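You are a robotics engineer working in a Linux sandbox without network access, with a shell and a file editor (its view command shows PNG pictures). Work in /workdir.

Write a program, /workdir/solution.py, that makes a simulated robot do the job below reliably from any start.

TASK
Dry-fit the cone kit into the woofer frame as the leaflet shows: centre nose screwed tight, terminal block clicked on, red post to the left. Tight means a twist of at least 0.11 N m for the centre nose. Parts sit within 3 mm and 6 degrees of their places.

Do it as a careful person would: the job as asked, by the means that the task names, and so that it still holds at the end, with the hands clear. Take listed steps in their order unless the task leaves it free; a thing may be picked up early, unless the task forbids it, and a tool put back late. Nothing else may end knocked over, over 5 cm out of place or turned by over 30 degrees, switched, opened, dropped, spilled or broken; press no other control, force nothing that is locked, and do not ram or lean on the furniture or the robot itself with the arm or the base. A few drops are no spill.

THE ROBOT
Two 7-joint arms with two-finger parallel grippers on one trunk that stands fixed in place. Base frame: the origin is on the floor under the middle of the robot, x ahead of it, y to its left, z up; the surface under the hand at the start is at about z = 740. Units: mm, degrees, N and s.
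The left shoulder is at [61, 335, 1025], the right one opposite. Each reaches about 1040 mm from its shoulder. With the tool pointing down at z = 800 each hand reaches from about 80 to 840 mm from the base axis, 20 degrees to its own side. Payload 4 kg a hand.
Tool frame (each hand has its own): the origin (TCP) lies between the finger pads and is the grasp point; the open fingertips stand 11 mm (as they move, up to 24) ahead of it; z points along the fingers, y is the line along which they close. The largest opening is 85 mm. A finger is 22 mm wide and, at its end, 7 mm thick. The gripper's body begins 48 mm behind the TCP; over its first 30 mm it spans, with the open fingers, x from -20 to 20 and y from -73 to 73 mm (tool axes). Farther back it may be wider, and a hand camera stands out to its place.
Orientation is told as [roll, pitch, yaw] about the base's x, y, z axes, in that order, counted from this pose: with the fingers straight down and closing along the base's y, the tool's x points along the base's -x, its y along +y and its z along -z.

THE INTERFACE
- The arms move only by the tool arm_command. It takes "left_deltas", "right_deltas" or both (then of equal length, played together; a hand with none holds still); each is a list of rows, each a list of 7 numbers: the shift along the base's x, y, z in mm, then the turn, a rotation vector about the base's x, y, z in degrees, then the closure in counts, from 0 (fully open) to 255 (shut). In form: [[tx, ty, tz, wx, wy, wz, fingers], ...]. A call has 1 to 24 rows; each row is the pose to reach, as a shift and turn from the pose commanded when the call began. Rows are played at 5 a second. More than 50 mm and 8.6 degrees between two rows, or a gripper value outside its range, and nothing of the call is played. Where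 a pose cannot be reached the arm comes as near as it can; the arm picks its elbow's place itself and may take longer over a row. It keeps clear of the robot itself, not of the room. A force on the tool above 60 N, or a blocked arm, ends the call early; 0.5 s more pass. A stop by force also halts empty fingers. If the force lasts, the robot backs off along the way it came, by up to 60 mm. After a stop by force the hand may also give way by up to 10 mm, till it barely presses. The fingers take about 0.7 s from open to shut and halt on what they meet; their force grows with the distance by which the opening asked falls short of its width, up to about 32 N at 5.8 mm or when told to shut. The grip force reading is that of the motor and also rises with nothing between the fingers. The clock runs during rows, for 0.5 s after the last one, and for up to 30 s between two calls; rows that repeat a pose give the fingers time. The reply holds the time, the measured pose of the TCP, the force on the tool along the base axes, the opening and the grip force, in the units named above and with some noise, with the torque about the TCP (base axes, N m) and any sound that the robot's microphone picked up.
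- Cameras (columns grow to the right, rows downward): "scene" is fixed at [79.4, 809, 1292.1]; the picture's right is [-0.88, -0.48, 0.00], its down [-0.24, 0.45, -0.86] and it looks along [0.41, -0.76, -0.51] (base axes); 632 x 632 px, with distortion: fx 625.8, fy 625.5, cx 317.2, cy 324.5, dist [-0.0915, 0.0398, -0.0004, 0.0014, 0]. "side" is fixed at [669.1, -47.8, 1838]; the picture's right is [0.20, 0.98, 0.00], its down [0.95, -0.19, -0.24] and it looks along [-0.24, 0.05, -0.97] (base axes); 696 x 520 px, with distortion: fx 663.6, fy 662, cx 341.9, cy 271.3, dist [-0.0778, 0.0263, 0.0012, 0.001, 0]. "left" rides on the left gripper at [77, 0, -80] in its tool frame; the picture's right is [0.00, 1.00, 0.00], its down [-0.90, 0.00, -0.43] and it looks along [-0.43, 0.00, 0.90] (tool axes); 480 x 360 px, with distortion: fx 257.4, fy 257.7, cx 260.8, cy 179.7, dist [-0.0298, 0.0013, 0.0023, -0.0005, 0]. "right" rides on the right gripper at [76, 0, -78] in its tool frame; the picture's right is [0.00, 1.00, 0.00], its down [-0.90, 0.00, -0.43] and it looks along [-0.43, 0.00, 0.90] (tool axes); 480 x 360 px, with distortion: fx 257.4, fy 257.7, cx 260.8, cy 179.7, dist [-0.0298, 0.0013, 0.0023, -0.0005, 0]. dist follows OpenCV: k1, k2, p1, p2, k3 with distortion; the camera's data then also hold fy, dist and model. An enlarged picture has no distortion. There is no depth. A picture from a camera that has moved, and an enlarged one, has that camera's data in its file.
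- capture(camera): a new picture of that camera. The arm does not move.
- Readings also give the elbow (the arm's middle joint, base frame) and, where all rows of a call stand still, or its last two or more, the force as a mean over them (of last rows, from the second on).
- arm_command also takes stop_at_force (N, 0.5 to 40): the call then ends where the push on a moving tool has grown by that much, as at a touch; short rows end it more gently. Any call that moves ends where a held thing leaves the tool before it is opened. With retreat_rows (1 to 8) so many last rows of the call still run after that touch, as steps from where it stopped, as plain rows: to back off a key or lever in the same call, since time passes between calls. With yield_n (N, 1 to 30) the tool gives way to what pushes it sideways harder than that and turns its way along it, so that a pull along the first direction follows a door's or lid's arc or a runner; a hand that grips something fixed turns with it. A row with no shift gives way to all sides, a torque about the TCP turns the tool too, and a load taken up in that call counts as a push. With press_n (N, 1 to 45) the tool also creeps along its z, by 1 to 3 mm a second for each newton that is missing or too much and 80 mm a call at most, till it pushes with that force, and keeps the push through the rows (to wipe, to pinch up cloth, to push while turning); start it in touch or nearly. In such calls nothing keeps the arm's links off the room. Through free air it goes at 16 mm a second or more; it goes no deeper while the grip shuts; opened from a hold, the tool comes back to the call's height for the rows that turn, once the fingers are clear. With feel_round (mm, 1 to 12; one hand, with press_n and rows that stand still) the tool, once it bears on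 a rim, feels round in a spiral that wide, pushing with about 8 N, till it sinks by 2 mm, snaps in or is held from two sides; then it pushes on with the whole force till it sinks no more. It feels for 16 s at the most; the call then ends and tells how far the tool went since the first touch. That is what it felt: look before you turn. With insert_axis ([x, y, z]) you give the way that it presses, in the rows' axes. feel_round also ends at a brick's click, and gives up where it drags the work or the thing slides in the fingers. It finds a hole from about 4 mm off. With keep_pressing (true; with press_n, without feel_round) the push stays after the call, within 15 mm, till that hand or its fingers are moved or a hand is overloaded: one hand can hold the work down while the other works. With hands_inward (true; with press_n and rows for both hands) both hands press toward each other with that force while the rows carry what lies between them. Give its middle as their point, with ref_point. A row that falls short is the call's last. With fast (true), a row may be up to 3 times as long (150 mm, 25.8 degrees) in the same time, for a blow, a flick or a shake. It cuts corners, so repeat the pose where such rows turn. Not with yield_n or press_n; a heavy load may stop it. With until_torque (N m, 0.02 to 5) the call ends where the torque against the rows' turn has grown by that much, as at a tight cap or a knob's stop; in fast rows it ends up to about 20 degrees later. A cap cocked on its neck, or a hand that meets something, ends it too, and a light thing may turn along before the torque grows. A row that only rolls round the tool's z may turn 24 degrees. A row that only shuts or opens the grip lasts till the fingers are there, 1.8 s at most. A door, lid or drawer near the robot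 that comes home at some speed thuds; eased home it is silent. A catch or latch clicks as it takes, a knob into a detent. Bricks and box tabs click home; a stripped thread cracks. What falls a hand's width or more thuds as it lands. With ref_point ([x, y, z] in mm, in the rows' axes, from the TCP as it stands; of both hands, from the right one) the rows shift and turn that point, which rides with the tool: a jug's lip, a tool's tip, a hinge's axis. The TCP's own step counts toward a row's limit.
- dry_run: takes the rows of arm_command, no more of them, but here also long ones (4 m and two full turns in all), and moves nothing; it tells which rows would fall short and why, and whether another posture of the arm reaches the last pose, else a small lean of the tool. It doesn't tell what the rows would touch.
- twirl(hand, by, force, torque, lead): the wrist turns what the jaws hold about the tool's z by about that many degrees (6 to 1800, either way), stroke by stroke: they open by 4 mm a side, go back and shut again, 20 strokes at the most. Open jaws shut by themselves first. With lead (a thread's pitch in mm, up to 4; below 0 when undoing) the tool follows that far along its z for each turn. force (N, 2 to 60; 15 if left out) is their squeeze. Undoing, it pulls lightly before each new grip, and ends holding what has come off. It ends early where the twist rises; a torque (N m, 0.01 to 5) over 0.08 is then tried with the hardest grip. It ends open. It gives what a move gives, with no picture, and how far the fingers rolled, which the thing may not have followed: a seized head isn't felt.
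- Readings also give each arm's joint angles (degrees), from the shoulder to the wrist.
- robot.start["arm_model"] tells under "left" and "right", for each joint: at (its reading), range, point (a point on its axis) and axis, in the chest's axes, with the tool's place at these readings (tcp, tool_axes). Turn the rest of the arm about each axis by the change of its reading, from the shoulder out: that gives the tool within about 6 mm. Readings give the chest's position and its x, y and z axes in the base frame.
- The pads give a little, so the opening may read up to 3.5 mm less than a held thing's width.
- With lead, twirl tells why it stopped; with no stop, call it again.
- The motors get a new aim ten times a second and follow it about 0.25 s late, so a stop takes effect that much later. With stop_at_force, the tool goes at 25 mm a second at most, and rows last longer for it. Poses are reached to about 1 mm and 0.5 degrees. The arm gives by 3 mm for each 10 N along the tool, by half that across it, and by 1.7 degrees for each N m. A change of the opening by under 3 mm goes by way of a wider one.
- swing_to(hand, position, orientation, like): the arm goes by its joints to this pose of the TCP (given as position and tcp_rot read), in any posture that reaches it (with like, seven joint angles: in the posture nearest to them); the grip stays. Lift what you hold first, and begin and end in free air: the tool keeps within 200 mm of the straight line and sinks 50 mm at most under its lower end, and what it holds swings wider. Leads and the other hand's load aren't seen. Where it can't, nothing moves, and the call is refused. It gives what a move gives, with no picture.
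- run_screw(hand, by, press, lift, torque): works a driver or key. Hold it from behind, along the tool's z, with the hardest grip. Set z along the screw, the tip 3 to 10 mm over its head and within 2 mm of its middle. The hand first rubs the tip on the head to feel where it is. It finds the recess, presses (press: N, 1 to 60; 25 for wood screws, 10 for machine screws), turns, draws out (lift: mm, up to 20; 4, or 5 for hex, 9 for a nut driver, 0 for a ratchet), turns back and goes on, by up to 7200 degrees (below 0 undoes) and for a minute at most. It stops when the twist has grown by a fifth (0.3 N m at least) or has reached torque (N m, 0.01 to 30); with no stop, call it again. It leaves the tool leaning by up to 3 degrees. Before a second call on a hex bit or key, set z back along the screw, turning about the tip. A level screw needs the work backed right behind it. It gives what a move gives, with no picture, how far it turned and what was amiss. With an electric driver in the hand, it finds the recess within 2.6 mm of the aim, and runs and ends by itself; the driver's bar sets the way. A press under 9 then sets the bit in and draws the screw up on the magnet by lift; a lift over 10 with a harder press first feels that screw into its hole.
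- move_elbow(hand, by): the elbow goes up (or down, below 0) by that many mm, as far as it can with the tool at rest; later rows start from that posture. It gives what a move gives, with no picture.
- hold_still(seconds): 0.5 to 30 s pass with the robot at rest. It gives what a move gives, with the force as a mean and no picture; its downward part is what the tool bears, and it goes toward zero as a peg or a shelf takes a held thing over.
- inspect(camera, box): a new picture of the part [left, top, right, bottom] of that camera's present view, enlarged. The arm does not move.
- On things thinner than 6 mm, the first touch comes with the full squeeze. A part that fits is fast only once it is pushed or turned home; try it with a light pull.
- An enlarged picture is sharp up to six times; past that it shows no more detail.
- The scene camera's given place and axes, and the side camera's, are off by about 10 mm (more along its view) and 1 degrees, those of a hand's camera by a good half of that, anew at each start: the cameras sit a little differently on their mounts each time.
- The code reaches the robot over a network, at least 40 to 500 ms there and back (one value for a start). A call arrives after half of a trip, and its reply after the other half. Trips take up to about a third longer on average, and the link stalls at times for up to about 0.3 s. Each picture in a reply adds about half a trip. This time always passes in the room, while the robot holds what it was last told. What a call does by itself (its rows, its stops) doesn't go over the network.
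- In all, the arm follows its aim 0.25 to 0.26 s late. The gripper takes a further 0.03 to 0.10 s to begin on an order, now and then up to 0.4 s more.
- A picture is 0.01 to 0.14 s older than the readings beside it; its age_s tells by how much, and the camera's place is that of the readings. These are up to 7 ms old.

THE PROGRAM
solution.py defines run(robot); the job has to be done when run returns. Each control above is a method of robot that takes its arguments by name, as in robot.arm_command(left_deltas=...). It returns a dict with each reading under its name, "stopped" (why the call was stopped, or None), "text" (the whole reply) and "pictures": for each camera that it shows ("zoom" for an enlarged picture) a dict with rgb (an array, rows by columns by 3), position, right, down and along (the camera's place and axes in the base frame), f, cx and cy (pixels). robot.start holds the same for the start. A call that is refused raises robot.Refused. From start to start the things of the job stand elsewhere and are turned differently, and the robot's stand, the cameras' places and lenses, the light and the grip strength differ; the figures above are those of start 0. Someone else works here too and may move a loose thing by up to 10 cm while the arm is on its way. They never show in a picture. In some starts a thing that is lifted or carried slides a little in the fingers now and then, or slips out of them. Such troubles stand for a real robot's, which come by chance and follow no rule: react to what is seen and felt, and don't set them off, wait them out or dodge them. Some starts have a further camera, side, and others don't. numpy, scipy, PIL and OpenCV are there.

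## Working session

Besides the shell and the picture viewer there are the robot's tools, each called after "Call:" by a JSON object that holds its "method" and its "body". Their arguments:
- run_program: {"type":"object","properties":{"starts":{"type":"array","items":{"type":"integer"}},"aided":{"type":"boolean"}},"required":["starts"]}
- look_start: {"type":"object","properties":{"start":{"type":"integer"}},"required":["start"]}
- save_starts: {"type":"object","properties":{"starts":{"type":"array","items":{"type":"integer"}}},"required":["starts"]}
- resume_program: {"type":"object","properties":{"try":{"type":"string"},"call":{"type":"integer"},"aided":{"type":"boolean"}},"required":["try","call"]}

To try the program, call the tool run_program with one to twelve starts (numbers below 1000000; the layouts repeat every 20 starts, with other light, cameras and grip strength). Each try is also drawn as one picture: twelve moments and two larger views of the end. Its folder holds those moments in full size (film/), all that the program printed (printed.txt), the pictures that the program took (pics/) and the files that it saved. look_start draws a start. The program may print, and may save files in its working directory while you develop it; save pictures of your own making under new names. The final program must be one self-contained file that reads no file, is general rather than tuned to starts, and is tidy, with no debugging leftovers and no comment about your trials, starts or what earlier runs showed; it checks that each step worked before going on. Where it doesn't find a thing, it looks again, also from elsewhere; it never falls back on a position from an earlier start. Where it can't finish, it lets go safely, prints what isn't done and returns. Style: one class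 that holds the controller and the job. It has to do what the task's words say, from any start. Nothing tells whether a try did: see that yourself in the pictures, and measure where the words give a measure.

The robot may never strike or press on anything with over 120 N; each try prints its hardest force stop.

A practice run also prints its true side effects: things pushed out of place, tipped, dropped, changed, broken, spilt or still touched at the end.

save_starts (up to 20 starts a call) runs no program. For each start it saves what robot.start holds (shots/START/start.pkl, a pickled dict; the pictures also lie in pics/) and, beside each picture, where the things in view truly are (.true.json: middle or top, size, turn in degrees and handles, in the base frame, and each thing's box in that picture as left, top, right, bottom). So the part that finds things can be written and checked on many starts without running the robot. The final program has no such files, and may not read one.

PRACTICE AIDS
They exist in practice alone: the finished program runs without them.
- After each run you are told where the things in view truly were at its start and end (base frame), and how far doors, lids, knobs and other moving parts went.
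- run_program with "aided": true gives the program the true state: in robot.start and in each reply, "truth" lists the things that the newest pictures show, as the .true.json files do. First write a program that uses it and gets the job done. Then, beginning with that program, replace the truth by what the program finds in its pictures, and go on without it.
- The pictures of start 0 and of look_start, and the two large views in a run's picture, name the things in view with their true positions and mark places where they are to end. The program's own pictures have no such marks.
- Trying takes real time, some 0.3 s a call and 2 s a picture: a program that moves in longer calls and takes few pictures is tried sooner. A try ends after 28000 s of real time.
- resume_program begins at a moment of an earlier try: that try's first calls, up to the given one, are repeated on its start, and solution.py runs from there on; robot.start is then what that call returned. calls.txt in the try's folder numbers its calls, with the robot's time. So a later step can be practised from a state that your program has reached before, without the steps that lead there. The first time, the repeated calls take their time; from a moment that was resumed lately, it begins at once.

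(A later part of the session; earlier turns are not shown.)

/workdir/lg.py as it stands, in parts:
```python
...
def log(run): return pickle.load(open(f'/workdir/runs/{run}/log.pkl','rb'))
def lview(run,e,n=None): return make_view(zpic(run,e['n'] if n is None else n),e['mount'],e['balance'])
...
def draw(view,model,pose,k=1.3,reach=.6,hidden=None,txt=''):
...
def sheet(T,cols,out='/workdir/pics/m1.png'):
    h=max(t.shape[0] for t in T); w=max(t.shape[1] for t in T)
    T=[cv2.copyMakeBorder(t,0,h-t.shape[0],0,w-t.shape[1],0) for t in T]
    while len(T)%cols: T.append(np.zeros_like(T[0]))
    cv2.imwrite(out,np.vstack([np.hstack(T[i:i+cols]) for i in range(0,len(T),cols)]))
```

```bash
cd /workdir; cat > rep.sh <<'EOF'
#!/bin/bash
# rep.sh RUN : mishap lines
for d in runs/$1_start*; do echo "=== $d"; grep -E 'DROP|perched|short by|##|=> [A-Z]|=> \((False|True, False)|blocked|not held|search all|no way|drag|Stopped' $d/dbg.txt | sed -E 's/squeeze [0-9. ]+//; s/ \[ *-[0-9]+\. +[0-9]+\.\]$//; s/ +/ /g' | cut -c1-${2:-210} | head -${3:-60}; done
EOF
chmod +x rep.sh; ./rep.sh 032
```

```text
=== runs/032_start0
 DROP woofer cone [-17. 39. 106.] 173.8
 perched [(0.94, -15, 37, 84, 1)] #29 [(-15, 36, 84, 1)]
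woofer cone left t 196.1 at [464. 98. 874. 286. 1. 1.] grip [ 0. 0. 34. 45. 0. 0.] room 19 18 perched short by [-0.4 1.8 -0.4]
 => MOVED 216.2 [('woofer', 388, 283, 755, -3, 0)]
 DROP treble cone [ 12. -23. 93.] 282.3
 drag treble cone right 291.4 [700. -95.] [ 691. -107. 761. -129. 45. 0.] -2
 perched [(0.88, 13, -24, 81, 1), (0.88, 15, -27, 85, 62)] #41 [(13, -23, 80, 2)]
treble cone right t 339.2 at [ 492. 35. 864. -256. -1. -0.] grip [ 0. 0. 30. -165. 0. 0.] room 5 4 perched short by [ 0.5 -0.1 -0.9]
 => MOVED 359.9 [('treble', 363, 213, 750, 118, 0)]
 DROP gasket arc [-29. 56. 124.] 652.8
 perched [(0.88, -24, 55, 87, 6)] #56 [(-24, 55, 85, 6)]
gasket arc left t 685.1 at [449. 121. 868. 267. -6. 0.] grip [ 0. 0. 29. 90. 0. 0.] room 8 5 perched short by [ 0.1 -0.3 -0.7]
 => MOVED 707.1 [('gasket', 414, -143, 745, -142, 0), ('gasket', 370, 259, 745, 90, 0), ('gasket', 543, -230, 745, 81, 0), ('gasket', 359, -275, 745, 64, 0)]
 DROP gasket arc [ 30. -29. 134.] 821.6
 perched [(0.68, 22, -18, 80, 12)] #71 [(-60, 0, 80, 0), (23, -16, 77, 13), (1, 61, 80, 0)]
gasket arc right t 849.3 at [ 520. 45. 867. -147. 10. 8.] grip [ -6. 28. 29. -66. 0. 0.] room 3 -16 perched short by [ 0.3 1.3 -0.5]
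 not held 9.4 0.1
 => MISSED 854.8 [('gasket', 414, -143, 745, -142, 0), ('gasket', 418, 60, 820, 89, 0), ('gasket', 503, 43, 817, -171, 13), ('gasket', 481, 121, 820, 0, 0)]
 perched [(0.66, 23, -18, 80, 12)] #75 [(-61, 0, 80, 0), (23, -16, 77, 13), (1, 61, 80, 0)]
gasket arc right t 888.1 at [ 533. 53. 867. -150. -11. 9.] grip [ -9. 36. 29. -66. -20. 0.] room 4 -23 perched short by [-0.4 -0.5 1. ]
 => MOVED 913.0 [('gasket', 414, -143, 745, -142, 0), ('gasket', 420, 62, 820, 89, 0), ('gasket', 553, -165, 745, 170, 0), ('gasket', 482, 122, 820, -1, 0)]
 DROP terminal block [-87. -13. 123.] 1022.0
## FAILED the frame was lost from sight
=== runs/032_start1
 DROP woofer cone [ 1. 2. 106.] 178.9
 perched [(1.0, 0, 0, 63, 0)] #29 [(0, 0, 63, 0)]
woofer cone left t 203.0 at [479. 60. 854. 268. -0. 0.] grip [ 0. 0. 34. -75. 0. 0.] room 7 6 perched short by [ 0.8 -0. -0.6]
 => MOVED 225.5 [('woofer', 374, 281, 755, -123, 0)]
 DROP treble cone [ 19. -27. 106.] 292.1
 => MISSED 311.4 [('treble', 496, 36, 815, -78, 22)]
 drag treble cone right 317.5 [ 696. -108.] [ 694. -122. 761. -97. 45. 0.] 3
 STOP right 328.2 [ 681.9 -178.8 868.2 -94.6 44.7 0.8] 85.1 stopped in row 9 (right hand): the arm was blocked (upper arm on something outside); the commanded pose is now the measured one None
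 perched [(0.94, 17, -25, 75, 21), (0.76, 17, -25, 80, 40)] #44 [(14, -24, 75, 22)]
treble cone right t 366.7 at [ 488. 49. 855. -253. 20. -7.] grip [ 0. 0. 30. -120. 0. 0.] room 5 -6 perched short by [0.7 0. 0.1]
 => MOVED 388.1 [('treble', 327, 185, 750, -63, 0)]
 DROP gasket arc [ 64. 37. 134.] 676.8
 perched [(-0.56, 0, -64, 72, 2)] #59 []
 perched [(-0.57, 3, -63, 72, 2)] #62 []
 search all gasket arc [(array([ 429., -372.]), 0, 1.0), (array([ 553., -337.]), 0, 1.0), (array([ 369., -267.]), 0, 1.0)] #70
 perched [(0.45, 86, 44, 58, 59)] #79 []
gasket arc left t 800.6 at [581. 129. 826. 221. -24. -1.] grip [ 1. -1. 28. 78. 35. -0.] room 21 -16 perched short by [ 0. -1. 0.2]
 not held 10.0 0.0
 => MISSED 806.6 [('gasket', 436, -374, 745, 78, 0), ('gasket', 365, -259, 745, -159, 0), ('gasket', 544, -337, 745, -86, 0), ('gasket', 611, 100, 754, -39, 90)]
 perched [(-0.54, -4, -63, 72, 3)] #83 []
 perched [(-0.53, 60, 3, 83, 20)] #87 []
 search all gasket arc [(array([ 429., -372.]), 0, 1.0), (array([ 553., -337.]), 0, 1.0), (array([ 369., -267.]), 0, 1.0), (array([613., 100.]), 0, 0.47)] #95
 DROP gasket arc [-73. 6. 135.] 991.0
 perched [(-0.54, 3, -63, 72, 3)] #109 [(-62, 0, 80, 0), (-79, 18, 82, 91), (61, 0, 80, 0)]
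 perched [(-0.6, 0, 58, 81, 2)] #112 [(-63, 0, 80, 0), (-80, 18, 82, 91), (60, 0, 80, 0)]
 search all gasket arc [(array([613., 98.]), 0, 0.49)] #120
 perched [(-0.53, 3, -63, 72, 4)] #129 [(-61, 0, 80, 0), (-78, 19, 82, 91), (62, 0, 80, 0)]
 search all gasket arc [(array([613., 99.]), 0, 0.48)] #137
 => MISSED 1173.0 [('gasket', 418, 61, 820, 90, 0), ('gasket', 401, 80, 822, -178, 91), ('gasket', 542, 61, 820, -90, 0), ('gasket', 611, 100, 754, -39, 90)]
 perched [(-0.53, 3, -63, 72, 3)] #147 [(-61, 0, 80, 0), (-78, 19, 82, 91), (62, 0, 80, 0)]
 perched [(-0.55, -2, -63, 72, 3)] #151 [(-60, 0, 80, 0), (-77, 19, 82, 91), (63, 0, 80, 0)]
 search all gasket arc [(array([613., 98.]), 0, 0.48)] #159
 perched [(-0.51, 3, -63, 72, 4)] #169 [(-61, 0, 80, 0), (-78, 19, 82, 91), (62, 0, 80, 0)]
 search all gasket arc [(array([613., 98.]), 0, 0.47)] #177
 => MISSED 1352.8 [('gasket', 418, 61, 820, 90, 0), ('gasket', 401, 80, 822, -178, 91), ('gasket', 542, 61, 820, -90, 0), ('gasket', 611, 100, 754, -39, 90)]
 perched [(-0.61, 1, 58, 81, 2)] #187 [(-62, 0, 80, 0), (-79, 18, 82, 91), (61, 0, 80, 0)]
 perched [(-0.6, -2, -63, 72, 2)] #191 [(-63, 0, 80, 0), (-80, 18, 82, 91), (60, 0, 80, 0)]
 search all gasket arc [(array([613., 98.]), 0, 0.47)] #199
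 perched [(-0.56, 0, 58, 81, 1)] #209 [(-63, 0, 80, 0), (-80, 18, 82, 91), (60, 0, 80, 0)]
 search all gasket arc [(array([612., 99.]), 0, 0.51)] #217
 drag gasket arc right 1548.2 [612. 99.] [621. 90. 769. -47. 30. 0.] -5
 perched [(0.48, -75, 16, 71, 65)] #225 [(-63, 0, 80, 0), (-80, 18, 82, 91), (60, 0, 80, 0)]
 perched [(-0.55, 0, -63, 72, 3)] #228 [(-62, 0, 80, 0), (-79, 18, 82, 91), (61, 0, 80, 0)]
 search all gasket arc [] #236
 perched [(-0.56, 3, -63, 72, 2)] #245 [(-63, 0, 80, 0), (-80, 18, 82, 91), (60, 0, 80, 0)]
 search all gasket arc [] #253
## FAILED the gasket arc was not found
=== runs/032_start15
 DROP woofer cone [ 3. 68. 106.] 210.5
 perched [(0.36, 3, 52, 87, 20)] #29 [(3, 48, 87, 10)]
 perched [(0.94, 3, 48, 87, 9)] #32 [(3, 48, 87, 10)]
woofer cone left t 252.8 at [482. -51. 877. 94. -9. -1.] grip [ 0. 0. 34. -45. 0. 0.] room 13 9 perched short by [-1.1 0.8 0.5]
 => MOVED 274.6 [('woofer', 490, 152, 755, 105, 0)]
 => MOVED 363.8 [('woofer', 467, 152, 755, 105, 0)]
 => MISSED 380.4 [('woofer', 493, 91, 755, 106, 0)]
 DROP treble cone [ 25. -20. 93.] 447.8
 perched [(0.99, 23, -19, 77, 9), (0.89, 25, -20, 82, 52)] #50 [(22, -19, 78, 9)]
treble cone right t 479.7 at [ 497. -104. 860. -262. 7. -6.] grip [ 0. 0. 30. -45. 0. 0.] room 5 0 perched short by [ 0.1 -0.8 -0.2]
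 => MOVED 501.4 [('treble', 440, 101, 750, 177, 0)]
 DROP gasket arc [ 58. -16. 135.] 805.1
 perched [(0.8, 54, -16, 84, 3)] #65 [(54, -16, 83, 1)]
gasket arc right t 838.4 at [ 539. -106. 866. -274. -2. -3.] grip [ 0. 0. 29. 90. 0. 0.] room 8 6 perched short by [-0.2 0.3 -0.6]
 => MOVED 862.1 [('gasket', 303, -224, 745, -58, 0), ('gasket', 433, 125, 745, -91, 0), ('gasket', 429, -288, 745, -167, 0), ('gasket', 578, -358, 745, -176, 0)]
 DROP gasket arc [-36. -7. 135.] 999.6
 perched [(0.55, -25, -5, 62, 61)] #80 [(63, 0, 80, 0), (-23, -6, 74, 64), (0, -62, 80, 0)]
 no way [ 414.4 -89.2 843.5 -459.4 6.1 61.5] stopped in row 16 (right hand): the force on the tool changed by as much as was asked; the commanded pose now lies on the row's line, as far along as the tool got
 => MISSED 1084.2 [('gasket', 482, -29, 820, -1, 0), ('gasket', 542, -91, 820, -91, 0), ('gasket', 458, -97, 814, 82, 66), ('gasket', 481, -153, 820, -180, 0)]
 perched [(0.51, -23, -5, 59, 61)] #89 [(2, 60, 80, 0), (62, -1, 80, 0), (-21, -7, 74, 66), (1, -63, 80, 0)]
 no way [ 432.5 -84.6 932.3 -277.7 -6. -46. ] None
 => MISSED 1123.4 [('gasket', 482, -29, 820, -1, 0), ('gasket', 542, -91, 820, -91, 0), ('gasket', 458, -97, 814, 82, 66), ('gasket', 481, -153, 820, -180, 0)]
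 perched [(0.54, -23, -6, 62, 61)] #93 [(2, 62, 80, 0), (62, 0, 80, 0), (-21, -5, 74, 66), (1, -61, 80, 0)]
 no way [ 437.2 -107.3 859.1 266.9 -4.4 40.8] None
 => MISSED 1171.4 [('gasket', 482, -29, 820, -1, 0), ('gasket', 542, -91, 820, -91, 0), ('gasket', 458, -97, 814, 82, 66), ('gasket', 481, -153, 820, -180, 0)]
 perched [(0.52, -24, -5, 63, 61)] #97 [(1, 62, 80, 0), (61, 0, 80, 0), (-22, -5, 74, 66), (0, -61, 80, 0)]
 no way [434.6 -86.8 902.6 258.5 11.6 44.8] None
 => MISSED 1215.6 [('gasket', 482, -29, 820, -1, 0), ('gasket', 542, -91, 820, -91, 0), ('gasket', 458, -97, 814, 82, 66), ('gasket', 481, -153, 820, -180, 0)]
 perched [(0.53, -24, -6, 65, 75)] #101 [(0, 62, 80, 0), (60, 0, 80, 0), (-23, -5, 74, 66), (0, -61, 80, 0)]
 no way [ 488.8 -115.3 851.3 303.9 6.1 -51.2] stopped in row 14 (left hand): the force on the tool changed by as much as was asked; the commanded pose now lies on the row's line, as far along as the tool got
 => MISSED 1268.3 [('gasket', 481, -28, 820, -1, 0), ('gasket', 540, -89, 820, -91, 0), ('gasket', 458, -95, 813, 82, 68), ('gasket', 479, -151, 820, -180, 0)]
=== runs/032_start7
 DROP woofer cone [ 17. 66. 107.] 190.9
 perched [(0.96, 13, 46, 87, 8)] #29 [(12, 45, 86, 9)]
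woofer cone left t 215.7 at [490. -1. 876. 254. 9. -1.] grip [ 0. 0. 34. -15. 0. 0.] room 15 11 perched short by [-0.1 0.4 0.1]
 => MOVED 237.8 [('woofer', 402, 191, 755, 56, 0)]
 DROP treble cone [-2. -6. 95.] 320.8
 perched [(0.81, 0, -9, 76, 32), (0.73, -2, -10, 80, 44)] #40 [(0, -8, 75, 32)]
treble cone right t 350.9 at [ 478. -59. 857. -267. -13. -3.] grip [ 4. -6. 29. -60. 20. 0.] room 11 -5 perched short by [ 0.2 -0.4 0.4]
 => MOVED 374.7 [('treble', 427, -228, 750, -90, 0)]
 DROP gasket arc [ 7. 79. 135.] 665.1
 DROP gasket arc [ 15. 32. 135.] 785.8
 perched [(-0.62, 2, -64, 72, 2)] #66 [(17, 38, 88, 9), (1, 100, 5, 0), (2, 61, 80, 0), (62, 0, 80, 0)]
 perched [(-0.62, 1, -64, 72, 2)] #69 [(16, 38, 88, 9), (0, 100, 5, 0), (1, 61, 80, 0), (61, 0, 80, 0)]
 search all gasket arc [(array([481., 85.]), 0, 0.59)] #77
 perched [(0.36, -2, 42, 72, 31)] #86 [(18, 38, 88, 9), (2, 100, 5, 0), (3, 61, 80, 0), (63, 0, 80, 0)]
 search all gasket arc [(array([481., 84.]), 0, 0.57)] #94
 => MOVED 989.3 [('gasket', 494, -25, 812, 161, 108), ('gasket', 352, -214, 754, -158, 90), ('gasket', 478, 20, 820, 4, 1), ('gasket', 542, -39, 820, -91, 0)]
 perched [(0.44, 15, 19, 65, 66)] #104 [(13, 16, 72, 108), (-2, 61, 80, 1), (61, 2, 80, 0)]
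 perched [(0.36, 14, 20, 63, 65)] #108 [(12, 15, 72, 108), (-3, 60, 80, 1), (60, 1, 80, 0)]
 search all gasket arc [(array([ 342., -217.]), 0, 0.47)] #116
 perched [(-0.61, -63, -2, 72, 2)] #126 [(13, 16, 72, 108), (-2, 61, 80, 1), (61, 2, 80, 0)]
 search all gasket arc [(array([ 341., -218.]), 0, 0.49)] #134
 => MISSED 1181.3 [('gasket', 494, -25, 812, 161, 108), ('gasket', 352, -214, 754, -158, 90), ('gasket', 478, 20, 820, 4, 1), ('gasket', 542, -39, 820, -91, 0)]
 perched [(0.41, 15, 16, 72, 63)] #144 [(13, 16, 72, 108), (-2, 61, 80, 1), (61, 2, 80, 0)]
 perched [(0.54, 14, 16, 72, 68)] #148 [(12, 15, 72, 108), (-3, 60, 80, 1), (60, 1, 80, 0)]
 search all gasket arc [(array([ 342., -217.]), 0, 0.45)] #156
 perched [(0.38, 12, 19, 70, 64)] #166 [(13, 16, 72, 108), (-2, 61, 80, 1), (61, 2, 80, 0)]
 search all gasket arc [(array([ 341., -217.]), 0, 0.49)] #174
 => MISSED 1369.6 [('gasket', 494, -25, 812, 161, 108), ('gasket', 352, -214, 754, -158, 90), ('gasket', 478, 20, 820, 4, 1), ('gasket', 542, -39, 820, -91, 0)]
 perched [(-0.62, -63, -1, 72, 0)] #184 [(14, 15, 72, 108), (-1, 60, 80, 1), (62, 1, 80, 0)]
 perched [(0.38, 11, 19, 68, 66)] #188 [(14, 14, 72, 108), (-1, 59, 80, 1), (62, 0, 80, 0)]
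 search all gasket arc [(array([ 342., -218.]), 0, 0.5)] #196
 perched [(-0.63, -63, 0, 72, 1)] #206 [(14, 15, 72, 108), (-1, 60, 80, 1), (62, 1, 80, 0)]
 search all gasket arc [] #214
## FAILED the gasket arc was not found
```

```bash
cd /workdir && tail -12 runs/032_start0/dbg.txt | cut -c1-200; grep -h 'search treble' runs/032_start[01]/dbg.txt | cut -c1-200; cat > t_v.py <<'EOF'
from lg import *
T=[]
for a in sys.argv[1:]:
    run,n=a.split(':'); n=int(n); L=log(run)
    e=min(L,key=lambda e:abs(e['n']-n)); v=lview(run,e,n)
    T.append(cv2.resize(draw(v,None,None,k=1.0,txt=a),(480,360),interpolation=cv2.INTER_AREA))
sheet(T,4 if len(T)>3 else len(T))
EOF
python t_v.py 032_start0:{37,38,92,93} 032_start1:{57,108,109,105} 032_start7:{65,66,104} 032_start15:80
```

```text
   => (True, True) 995.9 [('gasket', 479, -1, 820, 179, 0), ('gasket', 420, 62, 820, 89, 0), ('gasket', 541, 58, 820, -92, 0), ('gasket', 482, 122, 820, -1, 0)] [-484.  142.]
terminal block right t 1005.7 at [ 642. -326.  795. -147.   -0.   -0.] grip [   0.    0.   28. -180.    0.    0.] room 150 19 plain look q0.97 [-0.4 -0. ] #87
   squeeze 3.0 31.8 12.7   DROP terminal block [-87. -13. 123.] 1022.0
   search terminal block [393.  46. 932.] 13 [] #88
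    frame q0.43 [-0.5  0.1] -0.7 #90
   wide frame [481.4  58.5 740. ] 16.5 0.4075829383886256 #91
    frame q0.35 [0.9 1.1] 17.3 #92
   wide frame [480.2  57.5 740. ] -1.6 0.639269406392694 #93
    frame q0.43 [-0.8  1.5] -0.7 #94
   wide frame [479.2  59.8 740. ] -0.0 0.5772727272727273 #95
    frame q0.43 [ 0.  -1.1] -0.7 #96
## FAILED the frame was lost from sight
   search treble cone [491.  39. 904.] 13 [(array([700., -95.]), 81, 1, 0.41)] #38
   search treble cone [ 666. -138.  761.] 13 [] #39
   search treble cone [364. 212. 770.] 13 [(array([364., 214.]), 0, 0, 0.99)] #42
   search treble cone [499.  31. 916.] 13 [(array([ 683., -109.]), -103, 1, 0.42)] #38
   search treble cone [ 683. -109.  740.] 13 [] #40
   search treble cone [ 684. -109.  863.] 13 [(array([ 696., -108.]), -37, 1, 0.41)] #41
   search treble cone [ 689. -162.  761.] 13 [] #42
   search treble cone [327. 184. 770.] 13 [(array([327., 185.]), 0, 0, 0.99)] #45
```

View /workdir/pics/m1.png

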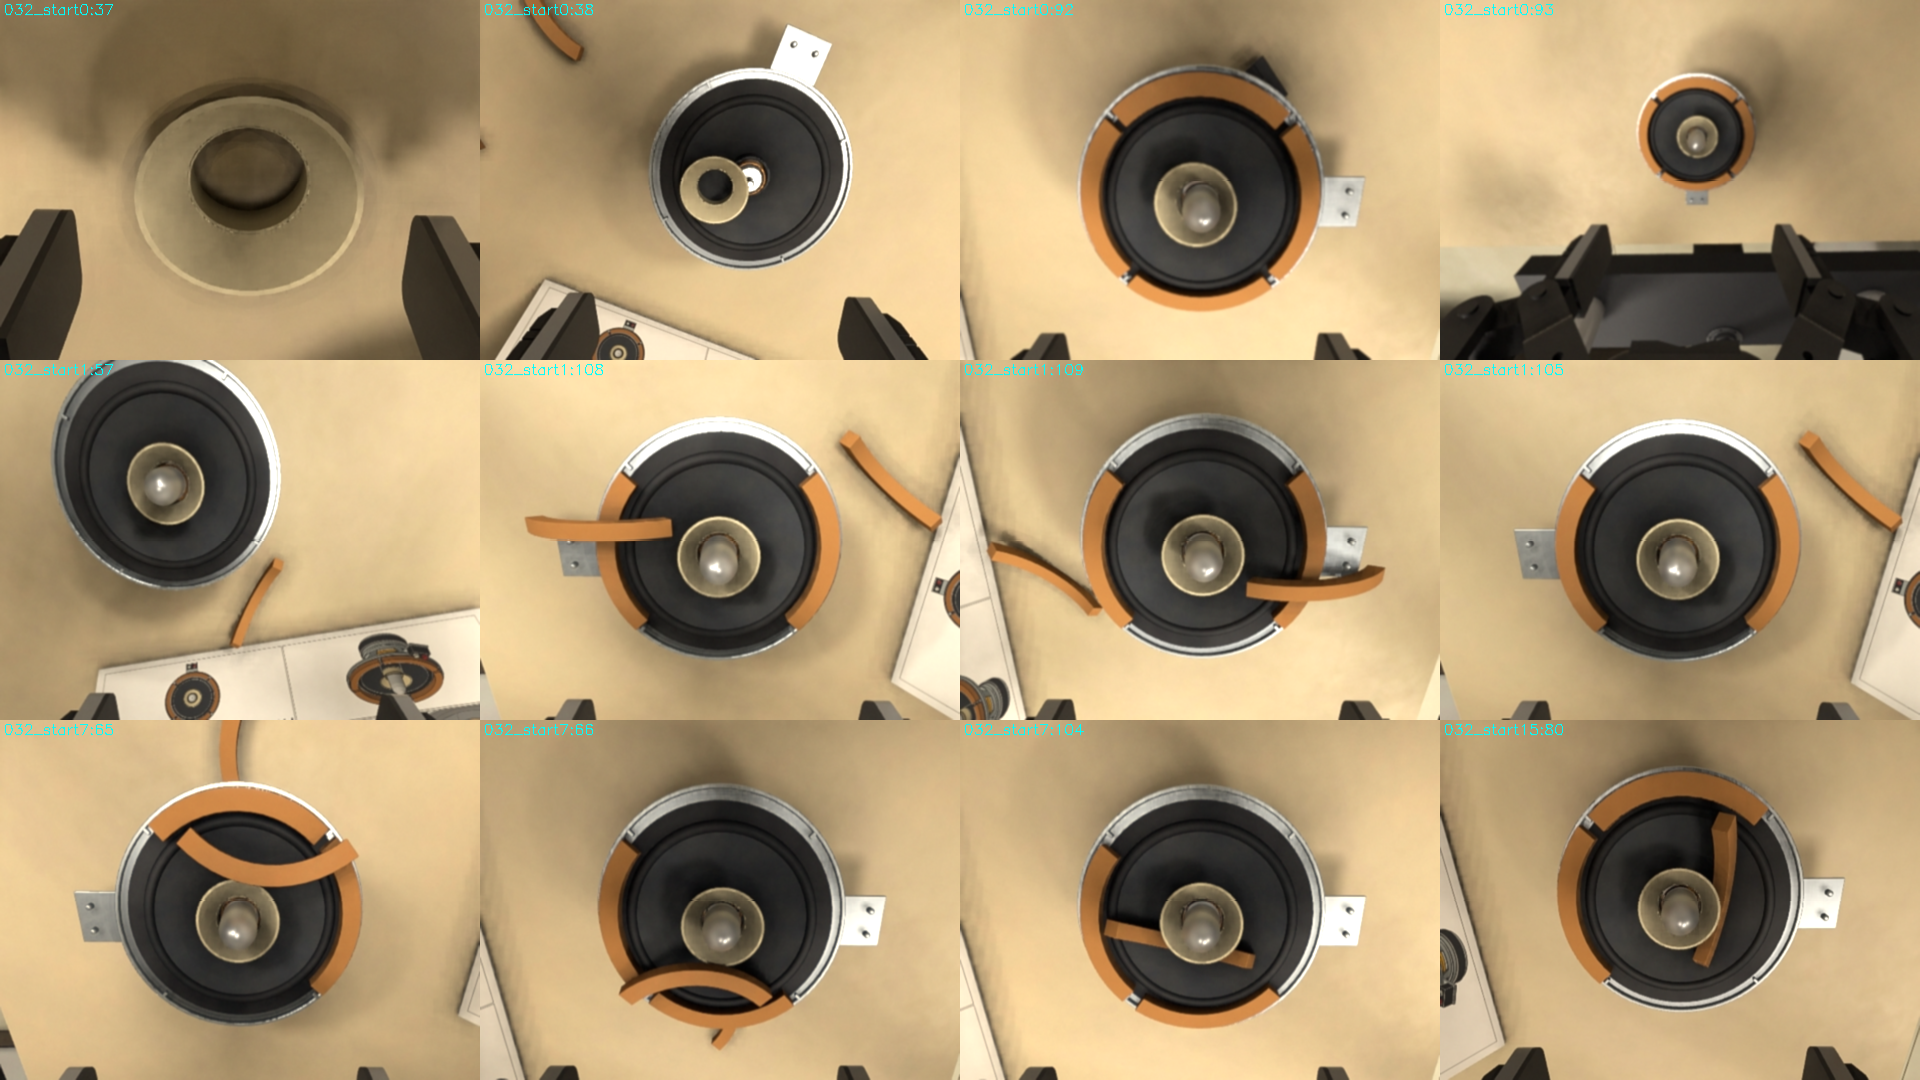

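```bash
cd /workdir && grep -n -B6 -A8 'upper arm' runs/032_start1/dbg.txt | cut -c1-220; grep -h 'search treble.*, 1, 0' runs/0[12]*/dbg.txt | cut -c1-120 | head -30
```

```text
39-   search treble cone [499.  31. 916.] 13 [(array([ 683., -109.]), -103, 1, 0.42)] #38
40-treble cone right t 309.6 at [ 683. -109.  819. -103.    0.   -0.] grip [ 0.  0. 24.  0.  0.  0.] room 4 4 plain look q0.29 [-4.7 -0.2] #39
41-   => MISSED 311.4 [('treble', 496, 36, 815, -78, 22)] [-420.  141.]
42-   search treble cone [ 683. -109.  740.] 13 [] #40
43-   search treble cone [ 684. -109.  863.] 13 [(array([ 696., -108.]), -37, 1, 0.41)] #41
44-   drag treble cone right 317.5 [ 696. -108.] [ 694. -122.  761.  -97.   45.    0.] 3
45:   STOP right 328.2 [ 681.9 -178.8  868.2  -94.6   44.7    0.8] 85.1 stopped in row 9 (right hand): the arm was blocked (upper arm on something outside); the commanded pose is now the measured one None
46-   UNFLIP right 328.2 [-22.7, 60.6, -36.0, 68.7, -16.9, 55.4, 98.2]
47-   ELBOW right 329.9 [ 394.  -478.6 1232.7] 32 [398.8, -414.9, 1264.1] [-0.2  0.1 -0.1  0.   0.   0. ] None
48-   UNFLIPPED 250 336.9 [0.2, 12.8, -14.2, 86.0, 2.9, 81.7, 75.5] None
49-   search treble cone [ 689. -162.  761.] 13 [] #42
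50-   perched [(0.94, 17, -25, 75, 21), (0.76, 17, -25, 80, 40)] #44 [(14, -24, 75, 22)]
51-treble cone right t 366.7 at [ 488.   49.  855. -253.   20.   -7.] grip [   0.    0.   30. -120.    0.    0.] room 5 -6 perched short by [0.7 0.  0.1]
52-   squeeze 3.0 50.1 8.3   set down [327. 184. 740.] -120.0 [array([   0.,    0.,   30., -120.,    0.,    0.])] 372.4
53-   down 385.3 [-0.1  0.   0.6  0.   0.2 -0.1] [72.2, 53.7, 18.5, 76.8, -18.4, 52.6, -109.4] 50.1 stopped in row 8 (right hand): the force on the tool changed
```

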